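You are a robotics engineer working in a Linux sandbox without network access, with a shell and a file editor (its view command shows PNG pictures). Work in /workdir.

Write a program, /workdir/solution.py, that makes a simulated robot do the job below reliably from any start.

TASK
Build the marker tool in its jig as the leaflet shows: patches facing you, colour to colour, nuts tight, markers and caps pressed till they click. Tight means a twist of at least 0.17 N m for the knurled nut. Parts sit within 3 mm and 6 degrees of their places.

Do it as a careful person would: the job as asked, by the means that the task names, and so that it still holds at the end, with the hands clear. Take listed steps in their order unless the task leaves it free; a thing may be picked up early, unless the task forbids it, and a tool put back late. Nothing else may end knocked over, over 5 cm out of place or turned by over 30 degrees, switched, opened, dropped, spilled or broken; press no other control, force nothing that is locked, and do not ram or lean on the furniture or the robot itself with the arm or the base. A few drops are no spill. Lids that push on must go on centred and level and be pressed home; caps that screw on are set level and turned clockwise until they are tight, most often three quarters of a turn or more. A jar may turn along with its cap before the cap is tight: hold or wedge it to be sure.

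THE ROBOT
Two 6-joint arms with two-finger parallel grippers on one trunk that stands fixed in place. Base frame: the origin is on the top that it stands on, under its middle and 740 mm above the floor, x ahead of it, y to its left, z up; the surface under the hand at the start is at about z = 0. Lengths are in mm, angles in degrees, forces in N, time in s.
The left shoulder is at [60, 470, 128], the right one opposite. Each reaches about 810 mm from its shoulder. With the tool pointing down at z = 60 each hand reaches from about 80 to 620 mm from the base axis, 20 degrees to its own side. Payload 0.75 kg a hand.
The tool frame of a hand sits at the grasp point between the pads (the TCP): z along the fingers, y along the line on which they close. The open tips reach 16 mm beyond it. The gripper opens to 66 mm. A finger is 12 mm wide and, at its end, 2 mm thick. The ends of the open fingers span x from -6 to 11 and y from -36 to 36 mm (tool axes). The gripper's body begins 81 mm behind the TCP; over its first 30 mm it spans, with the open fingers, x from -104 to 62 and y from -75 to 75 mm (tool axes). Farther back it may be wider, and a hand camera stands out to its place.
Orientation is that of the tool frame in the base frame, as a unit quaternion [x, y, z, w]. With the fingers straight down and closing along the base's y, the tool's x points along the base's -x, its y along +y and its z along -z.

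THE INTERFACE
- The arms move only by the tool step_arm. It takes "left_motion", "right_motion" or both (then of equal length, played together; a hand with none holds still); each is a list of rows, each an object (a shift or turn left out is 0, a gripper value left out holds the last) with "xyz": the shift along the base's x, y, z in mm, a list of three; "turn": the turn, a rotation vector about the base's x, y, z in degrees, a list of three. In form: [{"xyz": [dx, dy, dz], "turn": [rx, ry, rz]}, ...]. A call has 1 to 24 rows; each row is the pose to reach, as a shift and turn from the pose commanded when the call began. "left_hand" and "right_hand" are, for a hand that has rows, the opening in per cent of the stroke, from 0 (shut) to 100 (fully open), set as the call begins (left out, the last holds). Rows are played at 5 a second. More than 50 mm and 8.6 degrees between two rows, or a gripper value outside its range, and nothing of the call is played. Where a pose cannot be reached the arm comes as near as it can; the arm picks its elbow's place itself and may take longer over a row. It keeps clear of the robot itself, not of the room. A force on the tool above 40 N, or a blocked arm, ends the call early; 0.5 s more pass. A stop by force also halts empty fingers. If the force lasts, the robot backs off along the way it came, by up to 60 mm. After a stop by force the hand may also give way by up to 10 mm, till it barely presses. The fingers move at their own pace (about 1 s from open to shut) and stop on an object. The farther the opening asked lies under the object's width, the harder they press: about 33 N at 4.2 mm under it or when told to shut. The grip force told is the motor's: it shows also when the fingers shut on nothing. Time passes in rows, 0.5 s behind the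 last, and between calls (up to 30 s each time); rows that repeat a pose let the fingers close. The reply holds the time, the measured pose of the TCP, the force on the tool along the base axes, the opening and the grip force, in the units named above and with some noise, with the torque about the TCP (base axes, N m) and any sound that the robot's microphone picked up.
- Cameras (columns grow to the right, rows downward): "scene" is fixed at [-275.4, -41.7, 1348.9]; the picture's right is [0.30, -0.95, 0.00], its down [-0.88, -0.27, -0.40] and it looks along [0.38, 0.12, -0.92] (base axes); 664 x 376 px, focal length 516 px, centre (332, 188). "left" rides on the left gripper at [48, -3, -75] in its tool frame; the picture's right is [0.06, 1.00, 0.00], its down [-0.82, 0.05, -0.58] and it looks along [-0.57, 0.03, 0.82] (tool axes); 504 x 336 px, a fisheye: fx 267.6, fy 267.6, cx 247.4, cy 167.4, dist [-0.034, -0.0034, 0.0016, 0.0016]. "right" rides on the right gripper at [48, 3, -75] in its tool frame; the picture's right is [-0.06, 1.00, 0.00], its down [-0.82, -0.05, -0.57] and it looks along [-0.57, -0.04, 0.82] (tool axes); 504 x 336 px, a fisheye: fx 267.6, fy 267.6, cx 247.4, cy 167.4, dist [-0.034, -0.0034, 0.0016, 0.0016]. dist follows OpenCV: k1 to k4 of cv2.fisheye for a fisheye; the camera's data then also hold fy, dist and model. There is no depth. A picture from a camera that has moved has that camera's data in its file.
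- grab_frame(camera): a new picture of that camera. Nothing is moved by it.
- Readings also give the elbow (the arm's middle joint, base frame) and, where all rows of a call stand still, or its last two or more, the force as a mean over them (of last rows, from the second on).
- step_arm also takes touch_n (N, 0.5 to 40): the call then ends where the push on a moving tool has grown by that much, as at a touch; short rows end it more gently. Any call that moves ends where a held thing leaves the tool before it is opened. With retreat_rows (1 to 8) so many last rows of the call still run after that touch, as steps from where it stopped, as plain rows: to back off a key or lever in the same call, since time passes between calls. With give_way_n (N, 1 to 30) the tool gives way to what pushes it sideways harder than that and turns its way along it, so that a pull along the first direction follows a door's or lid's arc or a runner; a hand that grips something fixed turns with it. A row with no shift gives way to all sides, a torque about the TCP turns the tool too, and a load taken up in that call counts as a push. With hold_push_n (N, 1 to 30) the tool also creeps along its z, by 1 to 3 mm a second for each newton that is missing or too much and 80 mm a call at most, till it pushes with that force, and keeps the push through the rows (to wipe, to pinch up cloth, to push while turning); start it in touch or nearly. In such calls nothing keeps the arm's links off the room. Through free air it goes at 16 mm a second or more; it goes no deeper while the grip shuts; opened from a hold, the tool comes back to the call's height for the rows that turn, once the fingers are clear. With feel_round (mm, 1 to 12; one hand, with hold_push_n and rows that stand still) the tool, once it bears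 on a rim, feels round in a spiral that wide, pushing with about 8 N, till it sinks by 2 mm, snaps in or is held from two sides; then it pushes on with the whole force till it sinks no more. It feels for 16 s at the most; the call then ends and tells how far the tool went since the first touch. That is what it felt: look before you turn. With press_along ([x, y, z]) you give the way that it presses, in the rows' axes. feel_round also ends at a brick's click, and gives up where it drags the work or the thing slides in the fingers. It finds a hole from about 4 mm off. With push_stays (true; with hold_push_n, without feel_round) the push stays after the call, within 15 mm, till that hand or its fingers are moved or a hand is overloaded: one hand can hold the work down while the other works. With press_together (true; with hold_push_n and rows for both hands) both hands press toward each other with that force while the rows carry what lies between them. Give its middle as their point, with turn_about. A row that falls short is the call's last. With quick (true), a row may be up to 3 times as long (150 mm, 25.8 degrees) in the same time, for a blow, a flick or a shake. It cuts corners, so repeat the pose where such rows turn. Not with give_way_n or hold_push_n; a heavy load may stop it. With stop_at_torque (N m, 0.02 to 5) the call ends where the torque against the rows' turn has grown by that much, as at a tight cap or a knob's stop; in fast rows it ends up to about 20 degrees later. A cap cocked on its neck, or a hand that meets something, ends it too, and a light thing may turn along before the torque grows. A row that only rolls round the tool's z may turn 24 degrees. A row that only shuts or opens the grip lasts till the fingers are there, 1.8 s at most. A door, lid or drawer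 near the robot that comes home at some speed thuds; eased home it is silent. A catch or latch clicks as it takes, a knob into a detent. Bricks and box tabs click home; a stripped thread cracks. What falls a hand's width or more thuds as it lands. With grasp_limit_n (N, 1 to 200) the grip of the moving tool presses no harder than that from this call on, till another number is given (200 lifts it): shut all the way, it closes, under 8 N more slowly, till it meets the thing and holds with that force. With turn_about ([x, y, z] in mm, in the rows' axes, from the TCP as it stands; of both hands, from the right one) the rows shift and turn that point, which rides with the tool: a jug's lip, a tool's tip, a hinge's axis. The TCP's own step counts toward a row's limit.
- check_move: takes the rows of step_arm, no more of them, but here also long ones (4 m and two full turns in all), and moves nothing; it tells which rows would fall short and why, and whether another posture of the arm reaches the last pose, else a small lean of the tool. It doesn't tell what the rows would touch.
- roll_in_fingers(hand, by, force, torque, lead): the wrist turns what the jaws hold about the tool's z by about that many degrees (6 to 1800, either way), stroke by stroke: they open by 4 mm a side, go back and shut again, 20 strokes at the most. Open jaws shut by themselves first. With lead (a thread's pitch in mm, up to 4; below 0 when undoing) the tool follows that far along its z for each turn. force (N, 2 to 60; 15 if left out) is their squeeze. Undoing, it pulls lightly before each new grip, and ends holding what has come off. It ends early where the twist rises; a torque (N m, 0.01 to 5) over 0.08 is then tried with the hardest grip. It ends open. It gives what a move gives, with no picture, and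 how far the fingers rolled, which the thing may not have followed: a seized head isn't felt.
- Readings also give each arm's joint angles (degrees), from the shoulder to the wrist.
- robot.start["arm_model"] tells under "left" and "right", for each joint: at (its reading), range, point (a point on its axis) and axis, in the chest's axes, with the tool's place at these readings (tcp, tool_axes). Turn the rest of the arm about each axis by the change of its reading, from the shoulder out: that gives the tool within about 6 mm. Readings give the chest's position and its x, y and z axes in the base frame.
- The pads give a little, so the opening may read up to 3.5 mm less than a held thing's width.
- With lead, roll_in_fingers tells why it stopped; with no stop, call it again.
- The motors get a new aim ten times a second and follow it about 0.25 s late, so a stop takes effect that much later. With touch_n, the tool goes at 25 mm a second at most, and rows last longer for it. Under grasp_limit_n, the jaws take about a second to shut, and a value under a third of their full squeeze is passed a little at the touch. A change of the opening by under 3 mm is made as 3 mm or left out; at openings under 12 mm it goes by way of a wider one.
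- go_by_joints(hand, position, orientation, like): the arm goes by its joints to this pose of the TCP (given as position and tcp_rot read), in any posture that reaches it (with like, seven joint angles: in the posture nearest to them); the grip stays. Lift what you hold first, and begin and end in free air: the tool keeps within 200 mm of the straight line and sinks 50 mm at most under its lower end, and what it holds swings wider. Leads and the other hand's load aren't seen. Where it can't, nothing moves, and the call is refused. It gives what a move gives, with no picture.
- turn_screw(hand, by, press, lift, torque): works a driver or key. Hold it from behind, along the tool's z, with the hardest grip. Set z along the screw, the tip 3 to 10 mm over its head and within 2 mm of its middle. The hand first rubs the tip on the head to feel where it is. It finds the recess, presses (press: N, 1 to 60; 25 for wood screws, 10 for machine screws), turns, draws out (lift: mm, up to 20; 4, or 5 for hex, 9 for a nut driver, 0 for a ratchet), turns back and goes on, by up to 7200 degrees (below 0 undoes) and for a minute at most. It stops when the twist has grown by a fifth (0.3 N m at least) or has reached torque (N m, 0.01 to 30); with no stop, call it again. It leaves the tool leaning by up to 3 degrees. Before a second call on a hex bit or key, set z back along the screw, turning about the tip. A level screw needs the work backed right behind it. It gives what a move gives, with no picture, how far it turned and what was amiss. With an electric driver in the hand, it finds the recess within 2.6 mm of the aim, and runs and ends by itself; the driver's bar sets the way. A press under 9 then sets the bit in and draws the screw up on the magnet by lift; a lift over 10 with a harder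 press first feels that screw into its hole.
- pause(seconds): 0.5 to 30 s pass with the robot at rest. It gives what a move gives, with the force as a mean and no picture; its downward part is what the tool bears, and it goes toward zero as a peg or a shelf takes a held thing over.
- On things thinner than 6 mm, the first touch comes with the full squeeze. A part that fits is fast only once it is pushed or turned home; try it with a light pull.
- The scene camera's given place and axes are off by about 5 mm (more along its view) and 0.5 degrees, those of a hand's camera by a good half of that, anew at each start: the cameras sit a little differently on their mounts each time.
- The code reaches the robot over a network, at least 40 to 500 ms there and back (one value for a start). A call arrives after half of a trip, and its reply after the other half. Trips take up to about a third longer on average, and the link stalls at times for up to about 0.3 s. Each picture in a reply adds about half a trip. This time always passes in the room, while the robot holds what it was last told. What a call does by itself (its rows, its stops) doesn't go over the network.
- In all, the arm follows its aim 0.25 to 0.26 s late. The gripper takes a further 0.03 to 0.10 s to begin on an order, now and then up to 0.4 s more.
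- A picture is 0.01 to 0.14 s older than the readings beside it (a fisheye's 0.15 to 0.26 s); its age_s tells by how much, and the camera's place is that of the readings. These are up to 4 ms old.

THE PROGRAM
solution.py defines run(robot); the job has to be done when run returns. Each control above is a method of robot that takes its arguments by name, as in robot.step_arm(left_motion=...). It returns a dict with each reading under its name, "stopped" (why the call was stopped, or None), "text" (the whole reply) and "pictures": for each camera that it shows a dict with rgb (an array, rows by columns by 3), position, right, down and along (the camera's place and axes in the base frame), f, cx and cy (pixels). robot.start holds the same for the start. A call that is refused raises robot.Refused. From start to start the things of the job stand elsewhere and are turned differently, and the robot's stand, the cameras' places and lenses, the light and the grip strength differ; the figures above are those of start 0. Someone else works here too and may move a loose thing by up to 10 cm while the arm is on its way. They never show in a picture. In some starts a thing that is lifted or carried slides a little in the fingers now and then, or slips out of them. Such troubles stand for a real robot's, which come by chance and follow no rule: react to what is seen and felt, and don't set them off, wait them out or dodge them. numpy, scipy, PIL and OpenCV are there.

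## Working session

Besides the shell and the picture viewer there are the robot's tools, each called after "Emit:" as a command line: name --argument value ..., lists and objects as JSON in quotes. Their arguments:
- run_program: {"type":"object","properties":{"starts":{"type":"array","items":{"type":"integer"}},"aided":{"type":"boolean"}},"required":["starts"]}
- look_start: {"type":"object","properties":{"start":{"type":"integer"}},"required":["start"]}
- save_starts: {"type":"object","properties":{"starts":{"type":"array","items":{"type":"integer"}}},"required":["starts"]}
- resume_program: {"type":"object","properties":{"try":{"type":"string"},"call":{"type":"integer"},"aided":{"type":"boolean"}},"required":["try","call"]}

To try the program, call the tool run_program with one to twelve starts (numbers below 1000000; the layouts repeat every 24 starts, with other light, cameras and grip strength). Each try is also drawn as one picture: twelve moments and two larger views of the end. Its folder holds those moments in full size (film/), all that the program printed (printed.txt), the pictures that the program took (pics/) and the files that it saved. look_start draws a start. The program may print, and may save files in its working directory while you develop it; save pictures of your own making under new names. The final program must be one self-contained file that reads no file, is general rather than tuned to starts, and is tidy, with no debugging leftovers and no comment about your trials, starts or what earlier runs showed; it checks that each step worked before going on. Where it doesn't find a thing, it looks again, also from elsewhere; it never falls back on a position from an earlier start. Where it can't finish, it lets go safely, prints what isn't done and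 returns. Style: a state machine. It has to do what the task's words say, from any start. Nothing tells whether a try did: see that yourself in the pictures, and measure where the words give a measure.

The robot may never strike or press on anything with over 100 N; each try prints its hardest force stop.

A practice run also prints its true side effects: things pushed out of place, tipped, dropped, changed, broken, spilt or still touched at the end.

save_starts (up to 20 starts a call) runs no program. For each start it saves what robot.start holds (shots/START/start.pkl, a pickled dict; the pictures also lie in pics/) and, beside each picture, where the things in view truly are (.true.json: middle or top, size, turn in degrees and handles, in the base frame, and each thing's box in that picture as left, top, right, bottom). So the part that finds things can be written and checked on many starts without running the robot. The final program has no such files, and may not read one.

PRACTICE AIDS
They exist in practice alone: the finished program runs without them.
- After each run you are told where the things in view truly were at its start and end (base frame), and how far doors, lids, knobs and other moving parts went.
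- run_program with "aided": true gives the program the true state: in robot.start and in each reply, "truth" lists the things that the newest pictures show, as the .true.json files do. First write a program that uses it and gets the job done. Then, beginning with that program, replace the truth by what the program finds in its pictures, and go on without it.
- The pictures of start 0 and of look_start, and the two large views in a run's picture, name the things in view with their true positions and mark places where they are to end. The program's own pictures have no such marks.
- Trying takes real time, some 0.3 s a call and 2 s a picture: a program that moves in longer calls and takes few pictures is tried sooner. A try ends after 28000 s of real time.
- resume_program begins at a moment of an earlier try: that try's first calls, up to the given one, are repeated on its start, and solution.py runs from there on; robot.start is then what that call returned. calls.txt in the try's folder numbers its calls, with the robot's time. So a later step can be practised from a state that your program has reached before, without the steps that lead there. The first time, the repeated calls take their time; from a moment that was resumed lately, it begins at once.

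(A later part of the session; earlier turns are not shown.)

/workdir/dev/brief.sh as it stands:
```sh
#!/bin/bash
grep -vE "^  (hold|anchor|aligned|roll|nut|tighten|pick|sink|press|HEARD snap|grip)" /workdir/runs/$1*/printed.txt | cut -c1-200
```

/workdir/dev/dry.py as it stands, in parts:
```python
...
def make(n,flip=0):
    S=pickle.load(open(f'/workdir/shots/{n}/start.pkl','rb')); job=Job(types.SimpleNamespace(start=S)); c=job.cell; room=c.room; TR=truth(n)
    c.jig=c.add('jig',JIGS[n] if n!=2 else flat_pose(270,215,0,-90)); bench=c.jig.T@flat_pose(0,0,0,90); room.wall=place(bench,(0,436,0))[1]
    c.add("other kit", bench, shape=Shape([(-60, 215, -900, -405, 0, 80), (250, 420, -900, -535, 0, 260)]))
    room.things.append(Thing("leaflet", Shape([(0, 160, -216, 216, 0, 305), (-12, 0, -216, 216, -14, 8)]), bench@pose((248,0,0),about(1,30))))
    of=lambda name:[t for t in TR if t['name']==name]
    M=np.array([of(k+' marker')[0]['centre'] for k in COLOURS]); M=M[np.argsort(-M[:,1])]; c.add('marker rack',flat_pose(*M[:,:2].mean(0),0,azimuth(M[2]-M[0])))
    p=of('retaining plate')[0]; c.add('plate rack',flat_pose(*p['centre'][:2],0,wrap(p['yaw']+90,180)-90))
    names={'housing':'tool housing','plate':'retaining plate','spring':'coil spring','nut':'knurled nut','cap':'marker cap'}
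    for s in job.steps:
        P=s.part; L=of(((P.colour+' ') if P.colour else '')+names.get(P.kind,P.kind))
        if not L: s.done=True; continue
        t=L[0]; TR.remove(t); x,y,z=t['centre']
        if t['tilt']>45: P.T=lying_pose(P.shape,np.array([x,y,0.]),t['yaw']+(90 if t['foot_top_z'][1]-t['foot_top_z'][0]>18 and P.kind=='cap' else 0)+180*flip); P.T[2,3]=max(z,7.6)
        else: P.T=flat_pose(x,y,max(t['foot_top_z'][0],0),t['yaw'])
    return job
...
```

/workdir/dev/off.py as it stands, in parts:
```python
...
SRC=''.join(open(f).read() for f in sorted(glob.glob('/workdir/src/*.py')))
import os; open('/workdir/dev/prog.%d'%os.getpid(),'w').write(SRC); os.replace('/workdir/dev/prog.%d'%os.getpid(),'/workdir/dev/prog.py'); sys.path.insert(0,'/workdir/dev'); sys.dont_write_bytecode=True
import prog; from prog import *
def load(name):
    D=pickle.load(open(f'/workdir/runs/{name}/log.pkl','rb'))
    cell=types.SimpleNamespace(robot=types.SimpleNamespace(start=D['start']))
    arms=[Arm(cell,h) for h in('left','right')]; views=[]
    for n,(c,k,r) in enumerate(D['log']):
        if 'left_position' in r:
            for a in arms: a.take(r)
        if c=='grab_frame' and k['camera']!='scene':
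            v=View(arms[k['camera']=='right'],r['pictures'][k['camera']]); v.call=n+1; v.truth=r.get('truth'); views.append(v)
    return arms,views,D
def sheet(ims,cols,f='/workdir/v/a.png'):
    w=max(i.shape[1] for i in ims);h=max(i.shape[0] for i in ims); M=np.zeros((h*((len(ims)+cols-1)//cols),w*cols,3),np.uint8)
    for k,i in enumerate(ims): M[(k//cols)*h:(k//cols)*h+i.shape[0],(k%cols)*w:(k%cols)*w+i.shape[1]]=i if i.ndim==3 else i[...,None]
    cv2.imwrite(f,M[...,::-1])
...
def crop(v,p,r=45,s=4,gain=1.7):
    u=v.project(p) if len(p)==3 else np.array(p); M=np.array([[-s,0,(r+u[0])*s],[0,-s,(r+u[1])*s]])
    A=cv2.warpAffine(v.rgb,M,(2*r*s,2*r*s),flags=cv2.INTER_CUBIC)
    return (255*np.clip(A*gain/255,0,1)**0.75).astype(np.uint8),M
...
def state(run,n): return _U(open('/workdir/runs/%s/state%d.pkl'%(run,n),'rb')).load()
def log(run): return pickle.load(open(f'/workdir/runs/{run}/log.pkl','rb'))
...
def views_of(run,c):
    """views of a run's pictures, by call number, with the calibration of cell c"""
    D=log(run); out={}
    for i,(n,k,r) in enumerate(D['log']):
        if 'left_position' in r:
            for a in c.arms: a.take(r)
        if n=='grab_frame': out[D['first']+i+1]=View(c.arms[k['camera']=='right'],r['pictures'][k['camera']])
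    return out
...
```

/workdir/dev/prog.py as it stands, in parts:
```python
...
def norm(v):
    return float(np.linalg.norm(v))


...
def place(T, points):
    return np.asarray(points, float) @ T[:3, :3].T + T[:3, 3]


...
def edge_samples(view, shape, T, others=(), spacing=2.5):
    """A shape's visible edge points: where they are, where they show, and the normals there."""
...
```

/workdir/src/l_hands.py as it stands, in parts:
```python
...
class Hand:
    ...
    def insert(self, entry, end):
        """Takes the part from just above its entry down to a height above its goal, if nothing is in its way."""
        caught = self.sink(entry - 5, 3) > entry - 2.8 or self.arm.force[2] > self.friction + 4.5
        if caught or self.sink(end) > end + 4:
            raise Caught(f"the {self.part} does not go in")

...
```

Emit:
resume_program --try "045_start84" --call 117 --aided true

```text
start 84: the program ran to its end; ended at 1003 s after 402 calls; force stops 0; side effects: none; picture: runs/046_start84/film.png
truly, at the start (base frame, mm): tool housing middle [334.0, 108.0, 49.0], turned -87.0 degrees; retaining plate middle [251.0, 372.0, 21.0], turned -95.0 degrees; coil spring middle [181.0, 501.0, 15.0], turned -14.0 degrees; orange plunger middle [416.0, 8.0, 25.0], turned -58.0 degrees; coil spring middle [228.0, 206.0, 25.0], turned -110.0 degrees; purple plunger middle [374.0, 276.0, 25.0], turned 12.0 degrees; coil spring middle [314.0, 228.0, 15.0], turned -117.0 degrees; teal plunger middle [388.0, 552.0, 25.0], turned -152.0 degrees; orange marker middle [324.0, -116.0, 69.0], turned 93.0 degrees; orange marker cap middle [298.0, -175.0, 16.0], turned -88.0 degrees; purple marker middle [326.0, -168.0, 69.0], turned 93.0 degrees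; purple marker cap middle [417.0, 80.0, 8.0], turned 29.0 degrees; teal marker middle [321.0, -64.0, 69.0], turned 93.0 degrees; teal marker cap middle [117.0, -127.0, 8.0], turned 169.0 degrees; knurled nut middle [430.0, -106.0, 8.0], turned 143.0 degrees; knurled nut middle [489.0, -152.0, 8.0], turned -85.0 degrees
truly, at the end (base frame, mm): tool housing middle [220.0, 165.0, 59.0], turned -90.0 degrees; retaining plate middle [220.0, 166.0, 95.0], turned -90.0 degrees; orange plunger middle [220.0, 195.0, 81.0], turned -88.0 degrees; purple plunger middle [220.0, 165.0, 81.0], turned -49.0 degrees; orange marker middle [324.0, -116.0, 69.0], turned 93.0 degrees; orange marker cap middle [298.0, -175.0, 16.0], turned -88.0 degrees; purple marker middle [326.0, -168.0, 69.0], turned 93.0 degrees; purple marker cap middle [417.0, 80.0, 8.0], turned 29.0 degrees; teal marker middle [321.0, -64.0, 69.0], turned 93.0 degrees; teal marker cap middle [117.0, -127.0, 8.0], turned 169.0 degrees; knurled nut middle [220.0, 231.0, 108.0], turned 135.0 degrees; knurled nut middle [273.0, 46.0, 11.0], turned 12.0 degrees; marker stand middle [294.0, -118.0, 20.0], turned -87.0 degrees; thumb nut middle [185.0, -285.0, 8.0], turned 90.0 degrees; contour slice middle [275.0, -256.0, 39.0], turned -88.0 degrees; peg board middle [220.0, 375.0, 10.0], turned -95.0 degrees
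-160 [ 2.  -3.   1.1] [0.28 0.18 0.09] 
  nut [-0.74  1.28  4.59 -0.05 -0.38  0.  ] 0.59 [ 0.69 -0.3  24.  ]
  roll -159 [-0.7  1.6  0. ] [0.26 0.05 0.06] 
  nut [-0.56  1.47  3.93 -0.4  -0.19  0.  ] 0.56 [ 0.95 -0.78 22.43]
  roll -159 [ 1.   0.5 -1. ] [0.21 0.15 0.06] 
  nut [-0.27  1.51  3.08  0.04 -0.45 -0.  ] 0.59 [ 1.18 -0.65 23.3 ]
  roll -160 [-0.3  1.1 -0.7] [0.25 0.14 0.04] 
  nut [-0.51  1.62  1.67  0.13  0.12  0.  ] 0.58 [ 1.43 -0.94 22.68]
  roll -159 [-0.6  0.9 -0.7] [ 0.05 -0.02  0.07] 
  nut [-0.24  1.52  1.18  0.3  -0.39 -0.  ] 0.58 [ 0.97 -0.91 22.63]
  roll -22 [0.  0.9 1.8] [-0.07 -0.07 -0.06] stopped in row 11 (left hand): the torque grew by the amount asked; th
  nut [ 0.85 -0.37  0.91 -0.19 -1.05  0.  ] 0.57 [-1.15  2.27 21.61]
  tighten 0.1
  tighten 0.12
  tighten 0.12
  tighten 0.03
  tighten 0.0
  tighten -0.1
  tighten 0.07
  tighten 0.18
  tighten 0.31
  tighten 0.37
  check [-0.61  0.88  0.93  0.1  -0.1   0.  ] 0.56
[374 t=684] nut
nut right aside cost 3.7 lean 0 43.2 43.2
  pick nut [ 1.84  1.13  0.13  0.19 -0.2   0.01] 0.65
  pick nut [-0.14 -0.15  0.22  0.07 -0.18 -0.01] 0.64
  grip 21.3 [ 2.92  0.95  2.9  -0.26  0.58  0.  ]
  hold [-0.13  0.23  0.3  -0.33  0.7  -0.01] 0.51 21.3
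  hold [-0.24  0.24  0.84 -0.42  0.87 -0.02] 0.43 21.3
  sink -0.3 [ 0.07 -0.28 -0.09 -0.09  0.14 -0.05] [ 0.5 -1.6  7.4] None
[395 t=719] nut
nut left  cost 4.2 lean 0 43.2 43.2
  pick nut [-0.76 -1.64 -0.04 -0.04  0.06 -0.  ] 0.73
  pick nut [ 0.16  0.03 -0.17 -0.07  0.1  -0.  ] 0.74
  grip 22.7 [ 0.69  0.02  1.01  0.16 -0.06 -0.11]
  hold [-0.49  0.08  0.75  0.05  0.04  0.  ] 0.66 22.7
  hold [-0.1  -0.06  0.45  0.14  0.51  0.01] 0.67 22.7
  anchor [-0.35 -1.51  0.26] [-1.47  0.12 -0.14] 0.64 3.81
  hold [-0.1  -0.    0.47  0.05  0.51  0.01] 0.66 22.7
  anchor [-0.28 -1.29  0.16] [-1.25 -1.71 -0.22] 0.58 3.64
  aligned [-0.15 -0.16 10.45] [ 0.17 -0.11 -0.18]
  sink 4.5 [ 0.24 -2.32  7.13 -0.64 -0.12  0.01] [ 2.1 -6.8 11.5] None
  roll -159 [-1.   1.7  2.2] [-0.08  0.04  0.01] 
  HEARD thud
  nut [-1.16 -2.77  4.97 -0.04 -0.82  0.02] 0.12 [ 0.68  1.48 21.96]
trouble: the nut is not on its stud
  check [ 2.03 -0.26 16.89  0.01  0.06 -0.  ] 0.2
  check [-1.06 -0.36 -3.24  0.05  0.08  0.  ] 0.11
trouble: the nut is not in its place
[430 t=777] nut
trouble: the nut was not found
[479 t=897] nut
trouble: the nut was not found
[519 t=1003] nut
not done: nut, teal marker, purple marker, orange marker, teal cap, purple cap, orange cap
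real 500 s cpu 57 s
```

```bash
cd /workdir; dev/brief.sh 046; grep -E "anchor|sink" runs/046*/printed.txt | cut -c1-100 | head -50
```

```text
[117 t=0] spring
  inspect spring [380.19 438.12  15.  ] False 2 0.7
spring left  cost 4.6 lean 0 40.4 40.4
  glints True
[144 t=276] spring
  inspect spring [183. 501.  15.] False 2 0.58
spring left aside cost 16.4 lean 20 40.4 40.4
trouble: the spring is not where it was
[152 t=305] spring
  found spring [267. 521.  15.]
[160 t=318] spring
  inspect spring [267. 522.  15.] False 2 0.67
spring left  cost 5.2 lean 12 40.4 40.4
  glints True
[186 t=365] spring
teal plunger left  cost 6.9 lean 12 38 38
  check [ 0.07  1.05 -3.26 -0.29  0.02  0.  ] 0.67
  check [-0.14  1.56 -1.66 -0.17  0.03  0.  ] 0.69
[212 t=408] teal plunger
purple plunger left  cost 4.5 lean 0 38 38
  check [ 0.09  1.12 -2.42 -0.29 -0.07  0.  ] 0.59
[234 t=442] purple plunger
orange plunger left  cost 5.3 lean 12 38 38
  check [-1.01  0.   -1.95  0.06 -0.33  0.  ] 0.68
[257 t=476] orange plunger
plate left  cost 4.7 lean 0 54 54
  check [-0.49  1.24 -0.69 -0.13 -0.29 -0.47] 0.71
[276 t=503] plate
nut right aside cost 3.7 lean 0 43.2 43.2
[294 t=537] nut
nut left  cost 4.2 lean 0 43.2 43.2
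  check [-0.61  0.88  0.93  0.1  -0.1   0.  ] 0.56
[374 t=684] nut
nut right aside cost 3.7 lean 0 43.2 43.2
[395 t=719] nut
nut left  cost 4.2 lean 0 43.2 43.2
  HEARD thud
trouble: the nut is not on its stud
  check [ 2.03 -0.26 16.89  0.01  0.06 -0.  ] 0.2
  check [-1.06 -0.36 -3.24  0.05  0.08  0.  ] 0.11
trouble: the nut is not in its place
[430 t=777] nut
trouble: the nut was not found
[479 t=897] nut
trouble: the nut was not found
[519 t=1003] nut
not done: nut, teal marker, purple marker, orange marker, teal cap, purple cap, orange cap
real 500 s cpu 57 s
  anchor [-0.47 -0.76  0.26] [-0.18 -0.15 -0.09] 0.68 4.37
  anchor [-0.45 -0.79  0.37] [-0.28 -0.38  0.03] 0.7 4.29
  sink 10.5 [ 0.39 -0.38  9.95 -0.09  0.16  0.11] [-0.4 -1.4  3.8] None
  sink 0 [0.65 0.32 0.12 0.17 0.22 0.16] [ 1.7 -0.8  4.9] None
  anchor [-0.24 -0.56  0.15] [ 0.08  0.33 -0.12] 0.73 3.97
  anchor [-0.08 -1.06  0.29] [ 0.03 -0.12  0.03] 0.66 4.2
  sink 10.5 [ 0.33 -0.16  9.33 -0.04 -0.03  0.28] [-1.3  1.7  2.5] None
  sink 0 [ 0.27 -0.07  0.41  0.03  0.08 -0.07] [ 0.7 -1.1  3.7] None
  anchor [-0.45 -0.64  0.03] [-0.34  0.39 -0.02] 0.75 3.78
  anchor [-0.34 -0.73  0.18] [-0.24  0.42 -0.16] 0.74 3.75
  sink 28.5 [-0.33  0.03 29.09  0.04 -0.02  0.07] [ 1.  -1.8  4.7] None
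  sink 0 [-0.12  0.4   1.1   0.06 -0.07  0.16] [ 0.  -1.   4.4] None
  anchor [-0.58 -0.69  0.04] [-0.19  0.34 -0.35] 0.75 4.26
  anchor [-0.43 -0.48  0.05] [-0.11  0.41 -0.37] 0.73 4.24
  sink 28.5 [ 0.1   0.54 29.12  0.29 -0.06  0.04] [0.  0.  3.1] None
  sink 0 [-0.22 -0.04 -0.21  0.15  0.04 -0.1 ] [ 0.1 -1.   4.5] None
  anchor [-0.77 -1.29  0.06] [-0.49  0.14 -0.77] 0.66 4.09
  anchor [-1.05 -1.28  0.06] [-0.86 -0.38 -0.71] 0.6 4.57
  sink 28.5 [-0.47 -0.37 29.13 -0.15  0.05  0.18] [ 0.2 -0.6  4.1] None
  sink 0 [-0.66 -0.05 -0.44  0.04  0.12  0.03] [0.1 1.3 2.9] None
  anchor [-0.73 -0.    0.06] [-0.72 -0.    0.06] 0.0 3.55
  anchor [-0.32 -0.03  0.51] [-0.32 -0.03  0.51] 0.0 4.05
  sink 13 [-0.33 -0.08 13.28 -0.2   0.07  0.13] [-1.  -0.4  4.6] None
  sink 0 [-0.57  0.38  0.39  0.06 -0.2  -0.43] [0.7 0.5 3.9] None
  sink -0.3 [ 0.3   0.51  2.77  0.25  0.18 -0.16] [ 0.3 -3.7  7.2] None
  anchor [-0.4  -1.17  0.37] [-0.47 -0.16 -0.39] 0.68 3.52
  anchor [-0.5  -1.23  0.39] [-0.56 -0.08 -0.27] 0.68 0.55
  sink 4.5 [-0.3  -0.44  7.06 -0.24  0.03 -0.19] [-0.4  1.5 13.2] None
  sink -0.3 [ 0.07 -0.28 -0.09 -0.09  0.14 -0.05] [ 0.5 -1.6  7.4] None
  anchor [-0.35 -1.51  0.26] [-1.47  0.12 -0.14] 0.64 3.81
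  anchor [-0.28 -1.29  0.16] [-1.25 -1.71 -0.22] 0.58 3.64
  sink 4.5 [ 0.24 -2.32  7.13 -0.64 -0.12  0.01] [ 2.1 -6.8 11.5] None
```

```bash
cd /workdir/dev; cat > /tmp/a.py <<'E'
import sys; sys.path.insert(0,'/workdir/dev')
from off import *
for f in sorted(glob.glob('/workdir/runs/*/log.pkl')):
    try: D=pickle.load(open(f,'rb'))
    except Exception: continue
    for i,(n,k,r) in enumerate(D['log']):
        if 'left the tool' in str(r.get('stopped')) or 'thud' in str(r.get('heard')): print(f.split('/')[3],D.get('first',0)+i+1,r.get('stopped'),r.get('heard'))
R='046_start84'; job=state(R,395); c=job.cell; V=views_of(R,c); D=log(R)
for n in list(range(305,318))+list(range(404,424)):
    r=D['log'][n-1-D['first']]
    print(n,r[0][:4],[(t['centre'],t['tilt'],t['foot_top_z']) for t in r[2].get('truth') or [] if t['name']=='knurled nut' and norm(np.array(t['centre'][:2])-(220,99 if n>400 else 231))<100] if r[0]=='grab_frame' else '',end=';')
print()
ims=[]; H=job.housing; P=job.steps[7].part
for n in [k for k in V if 404<k<424][:6]:
    v=V[n]; A,M=crop(v,place(H.T,(66,0,95)),70,3)
    for th,col in ((H,(255,0,0)),(P,(0,255,0))):
        for u in edge_samples(v,th.shape,th.T,[P] if th is H else [],spacing=2.5)[1]: cv2.circle(A,tuple(int(x) for x in M@np.r_[u,1]),1,col,-1)
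    cv2.putText(A,str(n),(5,20),0,0.6,(255,255,0),2); ims.append(A)
sheet(ims,3)
E
timeout 300 python3 /tmp/a.py
```

```text
Traceback (most recent call last):
  File "/tmp/a.py", line 6, in <module>
    for i,(n,k,r) in enumerate(D['log']):
          ^^^^^^^
ValueError: too many values to unpack (expected 3)
```

View /workdir/v/a.png

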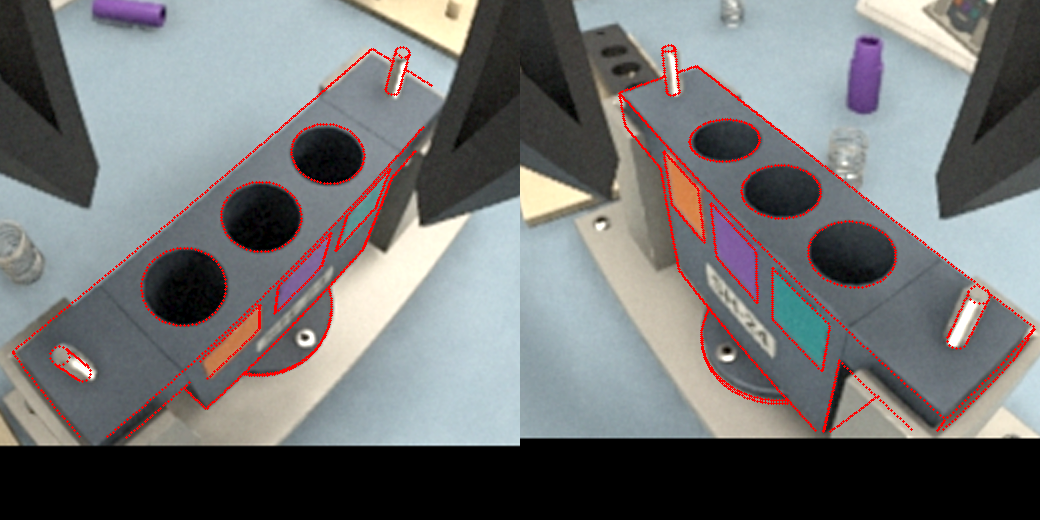

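```bash
cd /workdir; ls; ls dev src; wc -l src/*.py
```

```text
dev
pics
runs
shots
solution.py
src
start0
v
dev:
ba.py
ba19.pkl
brief.sh
build.py
c19.pkl
cam0.py
dims.py
dry.py
e1.py
e2.py
e3.py
e4.py
e5.py
ed.py
fitk.py
harness.py
jigs.pkl
jigs.py
kin0.py
lib0.py
mont.py
off.py
ortho.py
prog.py
springs.pkl
t.py
t1.py
t10.py
t11.py
t12.py
t13.py
t14.py
t15.py
t16.py
t17.py
t18.py
t2.py
t20.py
t21.py
t22.py
t3.py
t30.py
t31.py
t32.py
t33.py
t4.py
t40.py
t41.py
t42.py
t43.py
t44.py
t45.py
t46.py
t5.py
t6.py
t7.py
t8.py
t9.py
truth.py
v19.pkl
wd.py
why.py
x1.py
x10.py
x2.py
x3.py
x4.py
x5.py
x6.py
x7.py
x8.py
x9.py
xlib.py

src:
a_core.py
b_arm.py
c_view.py
d_shapes.py
e_fit.py
f_parts.py
g_room.py
h_find.py
i_grasp.py
k_cell.py
l_hands.py
m_job.py
   214 src/a_core.py
   187 src/b_arm.py
   189 src/c_view.py
   134 src/d_shapes.py
   107 src/e_fit.py
    46 src/f_parts.py
   146 src/g_room.py
   428 src/h_find.py
   203 src/i_grasp.py
   174 src/k_cell.py
   212 src/l_hands.py
   281 src/m_job.py
  2321 total
```

```bash
cd /workdir; cat src/m_job.py
```

```text
# ------------------------------------------------------------------- the job

# For each kind: its height in the housing when let go, how far above that it enters, and its carrying height.
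FITS = {"housing": (0, 10, 90), "spring": (64.5, 15.5, 45), "plunger": (46.5, 33.5, 65), "plate": (80, 18, 50),
        "nut": (90, 8, 40), "marker": (56, 40, 65), "cap": (142, 36, 60)}
CAP_NARROWS = 22.0  # how far above its place a cap meets the marker's shoulder
FASTENED = ("nut", "marker", "cap")
MOST_TROUBLES = 9


class Step:
    """A part, and where along the housing it belongs."""

    def __init__(self, part, x=0.0):
        self.part, self.x = part, x
        self.done = self.let_in = self.lost = False
        self.troubles = self.catches = self.put_off = 0
        self.blanks = []


class Job:
    """The state machine. Each state is a method that returns the next one."""

    def __init__(self, robot):
        self.cell = cell = Cell(robot)
        self.room = cell.room
        coloured = lambda kind: [Step(cell.add(kind, None, colour), x) for colour, x in zip(COLOURS, BORES)][::-1]
        self.steps = ([Step(cell.add("housing", None))] + [Step(cell.add("spring", None), x) for x in BORES]
                      + coloured("plunger") + [Step(cell.add("plate", None))]
                      + [Step(cell.add("nut", None), x) for x in STUDS] + coloured("marker") + coloured("cap"))
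        self.step, self.housing = self.steps[0], self.steps[0].part
        self.hand = self.trouble = None
        self.aside = False

    def run(self, state=None):
        state = state or self.survey
        for _ in range(60 * len(self.steps)):
            try:
                state = state()
            except (Trouble, self.cell.robot.Refused) as trouble:
                print(f"trouble: {trouble}")
                self.trouble, state = trouble, self.recover
            if state is None:
                break
        undone = [str(step.part) for step in self.steps if not step.done]
        print("not done: " + ", ".join(undone) if undone else "the marker tool is built")

    @property
    def part(self):
        return self.step.part

    @property
    def goal(self):
        frame = self.housing.T if self.steps[0].done else self.cell.jig.T @ pose(SEAT * EZ)
        return frame @ pose((self.step.x, 0, FITS[self.part.kind][0]))

    @property
    def anchor(self):
        """The thing that takes the part."""
        if self.part is self.housing:
            return self.cell.jig
        kind = {"nut": "plate", "marker": "plunger", "cap": "marker"}.get(self.part.kind, "housing")
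        return next(s.part for s in self.steps if s.part.kind == kind and s.part.colour in (None, self.part.colour))

    def survey(self):
        parts = [step.part for step in self.steps]
        self.cell.survey()
        self.cell.detect(parts, self.cell.views)
        print([str(s.part) for s in self.steps if s.part.T is None])  # DEV
        self.cell.fill_rack([part for part in parts if part.kind == "marker"])
        return self.choose

    def choose(self):
        self.hand = None
        _keep(self.cell.robot, self, str(self.step and self.step.part))  # DEV
        pending = [step for step in self.steps if not step.done]
        if not pending:
            return self.finish
        pending.sort(key=lambda step: (list(FITS).index(step.part.kind), step.put_off))
        unseen = [step for step in pending if step.part.T is None and step.troubles < 2]
        in_the_way = [step for step in pending[1:] if pending[0].part is self.housing and self.on_jig(step.part)]
        self.step = (unseen + in_the_way + pending)[0]
        self.aside = self.step is not pending[0]
        if _STOP(self): return None  # DEV
        return self.search if self.step.lost or self.part.T is None else self.inspect

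    def is_at_goal(self, aside, above):
        """Whether the part stands within some way of its place's axis, and no more than some way above it."""
        off = self.part.T[:3, 3] - self.goal[:3, 3]
        return not self.aside and norm(off[:2]) < aside and -10 < off[2] < above and not is_lying(self.part.T)

    def on_jig(self, part):
        return part.T is not None and np.all(np.abs(place(inverse(self.cell.jig.T), part.middle)[:2]) < (105, 50))

    def search(self):
        """Looks for the part round where it was last seen, then all over the bench for all that is missing."""
        cell, part, step = self.cell, self.part, self.step
        if part.T is not None:
            x, y, _ = point = part.middle * (1, 1, 0)
            out = azimuth(point - cell.arm_for(point).shoulder)
            views = cell.look_at(point, out + np.array([-80, -25, 25, 80]), 230, self.room.things)
            cell.detect([part], views, (x - 140, x + 140, y - 140, y + 140), step.blanks)
        if part.T is None:
            missing = [s.part for s in self.steps if not s.done and s.part.T is None]
            cell.detect(missing, cell.comb(), blanks=step.blanks)
        if part.T is None:
            raise Trouble(f"the {part} was not found")
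        print("  found", part, part.middle)  # DEV
        step.lost = False
        return self.choose

    def inspect(self):
        """Looks closely at a spring, which shows faintly, and at the ends of a part that lies."""
        part = self.part
        if part.kind == "spring":
            point = np.r_[part.middle[:2], support(self.room.standing(), part.middle[:2])]
            out = azimuth(point - self.cell.arm_for(point).shoulder)
            views = self.cell.look_at(part.middle, (out - 50, out + 50), skip=[part], slant=22)
            found, sure = best_reading(views, ("spring",), None, self.room.standing(part), point)
            print("  inspect", part, found.middle, is_lying(found.T), len(views), round(sure, 2))  # DEV
            if sure < 0.4:
                self.step.blanks.append(part.middle)
                raise Lost("there is no spring where one was thought to be")
            part.T = found.T
        elif is_lying(part.T):
            views = [view for z, look in ((0, 0), (2 * part.shape.middle[2], 180)) for view in
                     self.cell.look_at(place(part.T, z * EZ), [azimuth(part.axis) + look], skip=[part], slant=22)]
            T, sure = refit(part, views, self.room.standing(part))
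            if sure < 0.4:
                raise Lost(f"the {part} is not where it was")
            part.T = T
            print("  inspect", part, len(views), round(sure, 2), open_end_lead(part, views, self.room.standing(part)))  # DEV
            if part.kind != "marker" and open_end_lead(part, views, self.room.standing(part)) < 0:
                part.T = end_for_end(part)
        return self.plan

    def plan(self):
        """Plans to bring the part to its place or, failing that, to where the left arm can get at it."""
        cell, part, rise = self.cell, self.part, FITS[self.part.kind][2]
        self.room.cramped = False
        plan = None if self.aside else plan_fit(self.room, cell.left, part, self.goal, rise)
        peers = [step for step in self.steps if step.part.kind == part.kind and not step.done]
        if plan is None and part.kind == "marker" and not self.aside and self.step.put_off < len(peers) - 1:
            self.step.put_off += 1
            return self.choose
        self.aside = plan is None
        arms = sorted(cell.arms, key=lambda arm: norm(part.middle - arm.shoulder))
        for self.room.cramped, arm in itertools.product((False, True), arms):
            plan = plan or plan_aside(self.room, arm, cell.left, part, self.goal, rise)
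        if plan is None:
            self.step.put_off += 1
            raise Trouble(f"there is no way to take the {part}")
        print(part, plan.arm.side, "aside" * self.aside, "cost %.1f lean %.0f" % (plan.cost, angle_between(plan.grasp.hold[:3, 2], -EZ)), plan.opening, plan.release)  # DEV
        self.hand = Hand(cell, part, plan)
        return self.pick

    def pick(self):
        self.hand.pick()
        if self.part.kind in FASTENED and self.is_at_goal(3, 7):
            self.hand.resume()
            return self.screw if self.part.kind == "nut" else self.press
        self.hand.lift()
        return self.set_aside if self.aside else self.fit

    def set_aside(self):
        self.hand.set_down()
        return self.choose

    def put_back(self):
        """A spring turns in the fingers where it catches, so it is taken anew."""
        self.hand.put_back()
        return self.choose

    def fit(self):
        hand, kind = self.hand, self.part.kind
        _, entry, rise = FITS[kind]
        hand.carry(rise)
        hand.align(entry, self.anchor, 0.8 * heading(137 * self.step.catches) * (self.step.catches > 1))
        if _STOP(self, "aligned"): return None  # DEV
        if kind == "housing":
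            hand.sink(3)
            hand.sink(-3)
        elif kind == "nut":
            if hand.sink(4.5, 3) > entry - 0.6:
                raise Caught("the nut does not go onto its stud")
            return self.screw
        else:
            hand.insert(CAP_NARROWS if kind == "cap" else entry, 4 * (kind in FASTENED))
        return self.press if kind in FASTENED else self.let_go

    def press(self):
        if not self.hand.press():
            self.hand.release()
            raise Trouble(f"the {self.part} did not click")
        return self.let_go

    def screw(self):
        self.hand.screw()
        return self.let_go

    def let_go(self):
        self.step.let_in = True
        self.hand.release()
        return self.check

    def check(self):
        """Makes sure by sight that the part is in its place."""
        cell, part, step = self.cell, self.part, self.step
        self.hand = None
        if part.kind == "spring":
            return self.check_spring
        goal, others = self.goal, self.room.standing(part)
        part.T = max(spins_of(part, goal), key=lambda T: np.trace(T[:3, :3].T @ part.T[:3, :3]))
        views = [] if part is self.housing else [cell.picture(cell.left)]
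        for looks in ((-50, 50), (-90, 0)) if part is self.housing else ((), (-50, 50)):
            views += cell.look_at(part.middle + 10 * EZ, looks, 170, self.room.things, 22)
            for view in views:
                view.set_pose(inverse(cell.drift(view)) @ view.T)
            T, share = seated_pose(part, views, others)
            print("  check", twist_between(part.T, T), round(share, 2))  # DEV
            seated = norm(T[:3, 3] - goal[:3, 3]) < 3 and angle_between(T[:3, 2], goal[:3, 2]) < 4
            if share > 0.3 and seated and (step.let_in or part.kind not in FASTENED):
                part.T = flat_pose(*T[:2, 3], SEAT, yaw_of(T)) if part is self.housing else part.T
                step.done = True
                return self.choose
        step.let_in = False
        if share > 0.3:
            part.T = T
            raise Trouble(f"the {part} is not seated")
        raise Lost(f"the {part} is not in its place")

    def check_spring(self):
        """Looks for the wire in the bore. In deep shade none shows; then it must have been let go inside."""
        cell, mouth = self.cell, self.housing.T @ pose((self.step.x, 0, HOUSING_TOP))
        seen = glints_in(mouth, cell.picture(cell.left))
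        for look in (-60, 10, 80):
            seen = seen or any(glints_in(mouth, view) for view in cell.look_at(mouth[:3, 3], [look], 150, self.room.things, -12))
        print("  glints", seen)  # DEV
        if not seen and not self.step.let_in:
            raise Lost("the spring is not in its bore")
        self.part.T, self.step.done = None, True
        return self.choose

    def recover(self):
        """Gets the hand clear, and goes on from what it holds."""
        step, hand = self.step, self.hand
        step.troubles += 1
        if step.troubles > MOST_TROUBLES:
            return {1: self.give_up, 2: self.give_up, 3: self.finish}.get(step.troubles - MOST_TROUBLES)
        if self.cell.jig is None:
            return self.survey
        taken = hand is not None and hand.taken is not None
        step.catches += isinstance(self.trouble, Caught)
        if hand is not None and hand.withdraw(FITS[self.part.kind][2]):
            if self.part.kind == "spring" and isinstance(self.trouble, Caught):
                return self.put_back
            return self.set_aside if self.aside else self.fit
        if taken and self.is_at_goal(30, 90):
            return self.check
        step.lost = taken or isinstance(self.trouble, Lost)
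        if step.lost and self.part.T is not None:
            self.part.T = shifted(self.part.T, (10 - place(self.part.T, self.part.shape.rims)[:, 2].min()) * EZ)
        return self.choose

    def give_up(self):
        """Puts back a part that is still in the hand."""
        hand = self.hand
        if hand is not None and hand.withdraw(FITS[self.part.kind][2]):
            hand.put_back()
        return self.finish

    def finish(self):
        for arm in self.cell.arms:
            self.cell.park(arm)
        return None


def run(robot):
    Job(robot).run()
```

```bash
cd /workdir; cat src/l_hands.py
```

```text
# ------------------------------------------------------------------ handling

STROKE = 160.0
TIGHT = 0.28  # N m as read, of which the wrist's own friction takes up to 0.08


class Lost(Trouble):
    """A part is not where it was thought to be."""


class Caught(Trouble):
    """A part has met the rim of its place."""


class Hand:
    """One arm taking one part and bringing it somewhere, by a plan."""

    def __init__(self, cell, part, plan):
        self.cell, self.room, self.part, self.plan, self.arm = cell, cell.room, part, plan, plan.arm
        self.goal, self.taken = plan.target, None
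        self.friction = 0.0  # the upward force that is read while the hand sinks freely

    @property
    def holding(self):
        return self.arm.opening == 0 and -5 < self.arm.width - self.plan.grasp.width < 2.5

    @property
    def part_pose(self):
        return self.arm.T @ self.arm.hold

    @property
    def height(self):
        return self.part_pose[2, 3] - self.goal[2, 3]

    def tool_at(self, above):
        """The tool's pose with the part at a height above its goal."""
        return shifted(self.goal, above * EZ) @ inverse(self.arm.hold)

    def pick(self):
        arm, part, plan = self.arm, self.part, self.plan
        spin = inverse(part.T) @ plan.source
        tool = lambda: part.T @ spin @ inverse(plan.grasp.hold)
        self.cell.travel(arm, reachable(arm, backed(tool(), HOVER)), width=plan.opening)
        views = []
        for distance in (20, 0):
            views.append(self.cell.picture(arm))
            T, sure = refit(part, views, self.room.standing(part))
            print("  pick", part, twist_between(part.T, T), round(sure, 2))  # DEV
            if sure < 0.4:
                raise Lost(f"the {part} is not where it was")
            part.T = T
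            if part.kind == "cap" and open_end_lead(part, views, self.room.standing(part)) < -0.1:
                part.T = end_for_end(part)
                raise Trouble(f"the {part} lies the other way round")
            arm.move(backed(tool(), distance), 14, rest=2)
        arm.settle(tool(), side=0.9, height=0.9, tries=4)
        arm.grip(0, 5, grasp_limit_n=200)
        hold = inverse(arm.T) @ part.T @ spin
        print("  grip", arm.width, twist_between(plan.grasp.hold, hold))  # DEV
        if not self.holding:
            raise Lost(f"the {part} is not between the fingers")
        self.taken = shifted(hold, -place(hold, self.plan.grasp.point)[1] * EY)
        arm.load, arm.hold = part, self.taken

    def lift(self):
        self.arm.move(shifted(self.arm.T, GRIPS[self.part.kind][3] * EZ), 12, rest=2)
        self.look()

    def resume(self):
        """Takes a part that was gripped in its place as fitted, however it is turned about its axis."""
        R = self.part_pose[:3, :3]
        self.goal = pose(self.goal[:3, 3], turn_onto(R[:, 2], self.goal[:3, 2]) @ R)

    def look(self):
        """Takes a picture, and from it how the part sits in the fingers."""
        arm, part = self.arm, self.part
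        view = self.cell.picture(arm)
        if not self.holding:
            raise Lost(f"the {part} has left the fingers")
        hold, sure = held_part(view, part, self.taken, self.plan.grasp.point)
        print("  hold", twist_between(self.taken, hold), round(sure, 2), arm.width)  # DEV
        if sure > 0.25:
            arm.hold = hold
        return view

    def carry(self, rise):
        self.cell.travel(self.arm, reachable(self.arm, self.tool_at(rise)))

    def align(self, entry, anchor, offset):
        """Brings the part to just above where it enters, measuring it against the anchor on the way."""
        arm, planned = self.arm, self.plan.target
        tip = 65 * EZ * (self.part.kind == "housing")
        for above, side in ((entry + 11, 2.0), (entry + 4, 0.7)):
            arm.move(self.tool_at(above), 14, rest=2)
            self.friction = arm.force[2]
            arm.settle(self.tool_at(above), place(arm.hold, tip), side, 2.0, 3)
            view = self.look()
            expected = self.cell.drift(view) @ anchor.T
            T, share = fit_edges(anchor.shape, expected, [view], (0.7, 0.7, 0.5, 0.1, 0.1, 0.2), self.room.standing(anchor))
            shift = place((T if share > 0.2 else expected) @ inverse(anchor.T), planned[:3, 3]) - planned[:3, 3]
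            self.goal = shifted(planned, shift + offset)
            print("  anchor", expected[:3, 3] - anchor.T[:3, 3], shift, round(share, 2), self.friction)  # DEV
        arm.settle(self.tool_at(entry + 3), place(arm.hold, tip), 0.4, 1.5)
        print("  aligned", place(self.part_pose, tip) - place(self.goal, tip), turn_of(self.part_pose[:3, :3] @ self.goal[:3, :3].T))  # DEV

    def sink(self, above, speed=4.0):
        """Lowers the part toward a height above its goal. Returns the height that it gets to."""
        reply = self.arm.move(self.tool_at(above), speed, free=False)
        print("  sink", above, twist_between(self.goal, self.part_pose), self.arm.force, reply["stopped"])  # DEV
        if not self.holding:
            raise Lost(f"the {self.part} has left the fingers")
        return self.height

    def insert(self, entry, end):
        """Takes the part from just above its entry down to a height above its goal, if nothing is in its way."""
        caught = self.sink(entry - 5, 3) > entry - 2.8 or self.arm.force[2] > self.friction + 4.5
        if caught or self.sink(end) > end + 4:
            raise Caught(f"the {self.part} does not go in")

    def press(self):
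        """Presses the part straight down, harder and harder, till it clicks. Returns whether it did."""
        arm, before = self.arm, self.cell.clicks
        self.sink(-1, 3)
        touch = arm.aim_q
        for force in (10, 16, 22, 27, 32):
            if self.cell.clicks > before or arm.force[2] > 32:
                break
            aims = arm.subdivide([touch + arm.bend(-force * EZ, self.part_pose[:3, 3])], 3)
            stopped = arm.play(aims + aims[-1:] * 2)["stopped"]
            print("  press", force, twist_between(self.goal, self.part_pose), arm.force, stopped)  # DEV
            if stopped:
                raise Trouble(f"pressing the {self.part} was stopped: {stopped}")
        arm.play(arm.subdivide([touch], 6))
        return self.cell.clicks > before

    def roll(self, q6, step, **options):
        """Turns the last joint alone, by a step a row."""
        first = self.arm.aim_q
        angles = np.linspace(first[5], q6, math.ceil(abs(q6 - first[5]) / step) + 2)[1:]
        reply = self.arm.play([np.r_[first[:5], angle] for angle in (*angles, q6)], **options)
        if options: print("  roll", round(self.arm.q[5]), self.arm.force, self.arm.torque, (reply["stopped"] or "")[:70])  # DEV
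        return reply

    def regrip(self, q6, force):
        """Lets go of a nut on its stud, looks where it is and takes it again with the wrist turned back."""
        arm, nut = self.arm, self.part
        arm.grip(34, 3)
        nut.T, share = fit_edges(nut.shape, nut.T, [self.cell.picture(arm)], (0.7, 0.7, 2, 1, 1, 1), reaches=(6, 4, 3, 2, 1.5, 1))
        print("  nut", twist_between(self.goal, nut.T), round(share, 2), arm.T[:3, 3] - nut.T[:3, 3])  # DEV
        nut.T = shifted(self.goal, np.clip(nut.T[2, 3] - self.goal[2, 3], 0, 6) * EZ)
        self.roll(q6, 22)
        arm.settle(pose(nut.T[:3, 3] + self.plan.grasp.hold[2, 3] * EZ, arm.T[:3, :3]), side=1, height=1.2, tries=3)
        arm.grip(0, 3, grasp_limit_n=force)
        if not self.holding:
            raise Lost("the nut is not on its stud")

    def screw(self):
        """Spins a nut down its stud, stroke by stroke, and tightens it on its seat."""
        self.arm.load = None
        self.roll(-STROKE, 20, stop_at_torque=0.15)
        for _ in range(12):
            self.regrip(STROKE, 15)
            if self.roll(-STROKE, 20, stop_at_torque=0.15)["stopped"] and self.tighten():
                return
        raise Trouble("the nut does not get tight")

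    def tighten(self):
        """Turns the nut slowly with a firm grip. Returns whether it bears the twist."""
        arm, firm = self.arm, 0
        self.regrip(60, 200)
        for _ in range(12):
            self.roll(arm.aim_q[5] - 3, 3)
            firm = firm + 1 if arm.torque[2] > TIGHT else 0
            print("  tighten", arm.torque[2])  # DEV
            if firm == 2:
                self.roll(arm.q[5], 3)
                return True
        return False

    def set_down(self):
        self.carry(50)
        self.arm.move(self.tool_at(12), 14, rest=2)
        self.look()
        self.arm.settle(self.tool_at(5), side=2, height=1.5, tries=2)
        self.sink(-0.3, 3)
        self.release()

    def put_back(self):
        self.goal, self.plan.release = self.plan.source, self.plan.opening
        self.set_down()

    def release(self):
        arm = self.arm
        arm.grip(None, 2)
        arm.load = None
        arm.grip(self.plan.release, 4, grasp_limit_n=200)
        arm.move(backed(arm.T, HOVER), 12, rest=2)

    def withdraw(self, rise):
        """Takes the hand out of a tight place, with the part if it still holds it. Returns whether it does."""
        arm = self.arm
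        arm.grip(None, 2)
        if not self.holding:
            arm.load = None
        if arm.load is None and arm.opening == 0 and arm.width > 2:
            arm.grip(arm.width + 10, 4, grasp_limit_n=200)
        T = backed(arm.T, HOVER) if arm.load is None else shifted(arm.T, np.clip(rise - self.height, 0, 70) * EZ)
        if self.room.clearance(arm, arm.q, arm.width) < 15 and arm.line(T) is not None:
            arm.move(T, 10, rest=2)
        return arm.load is not None
```

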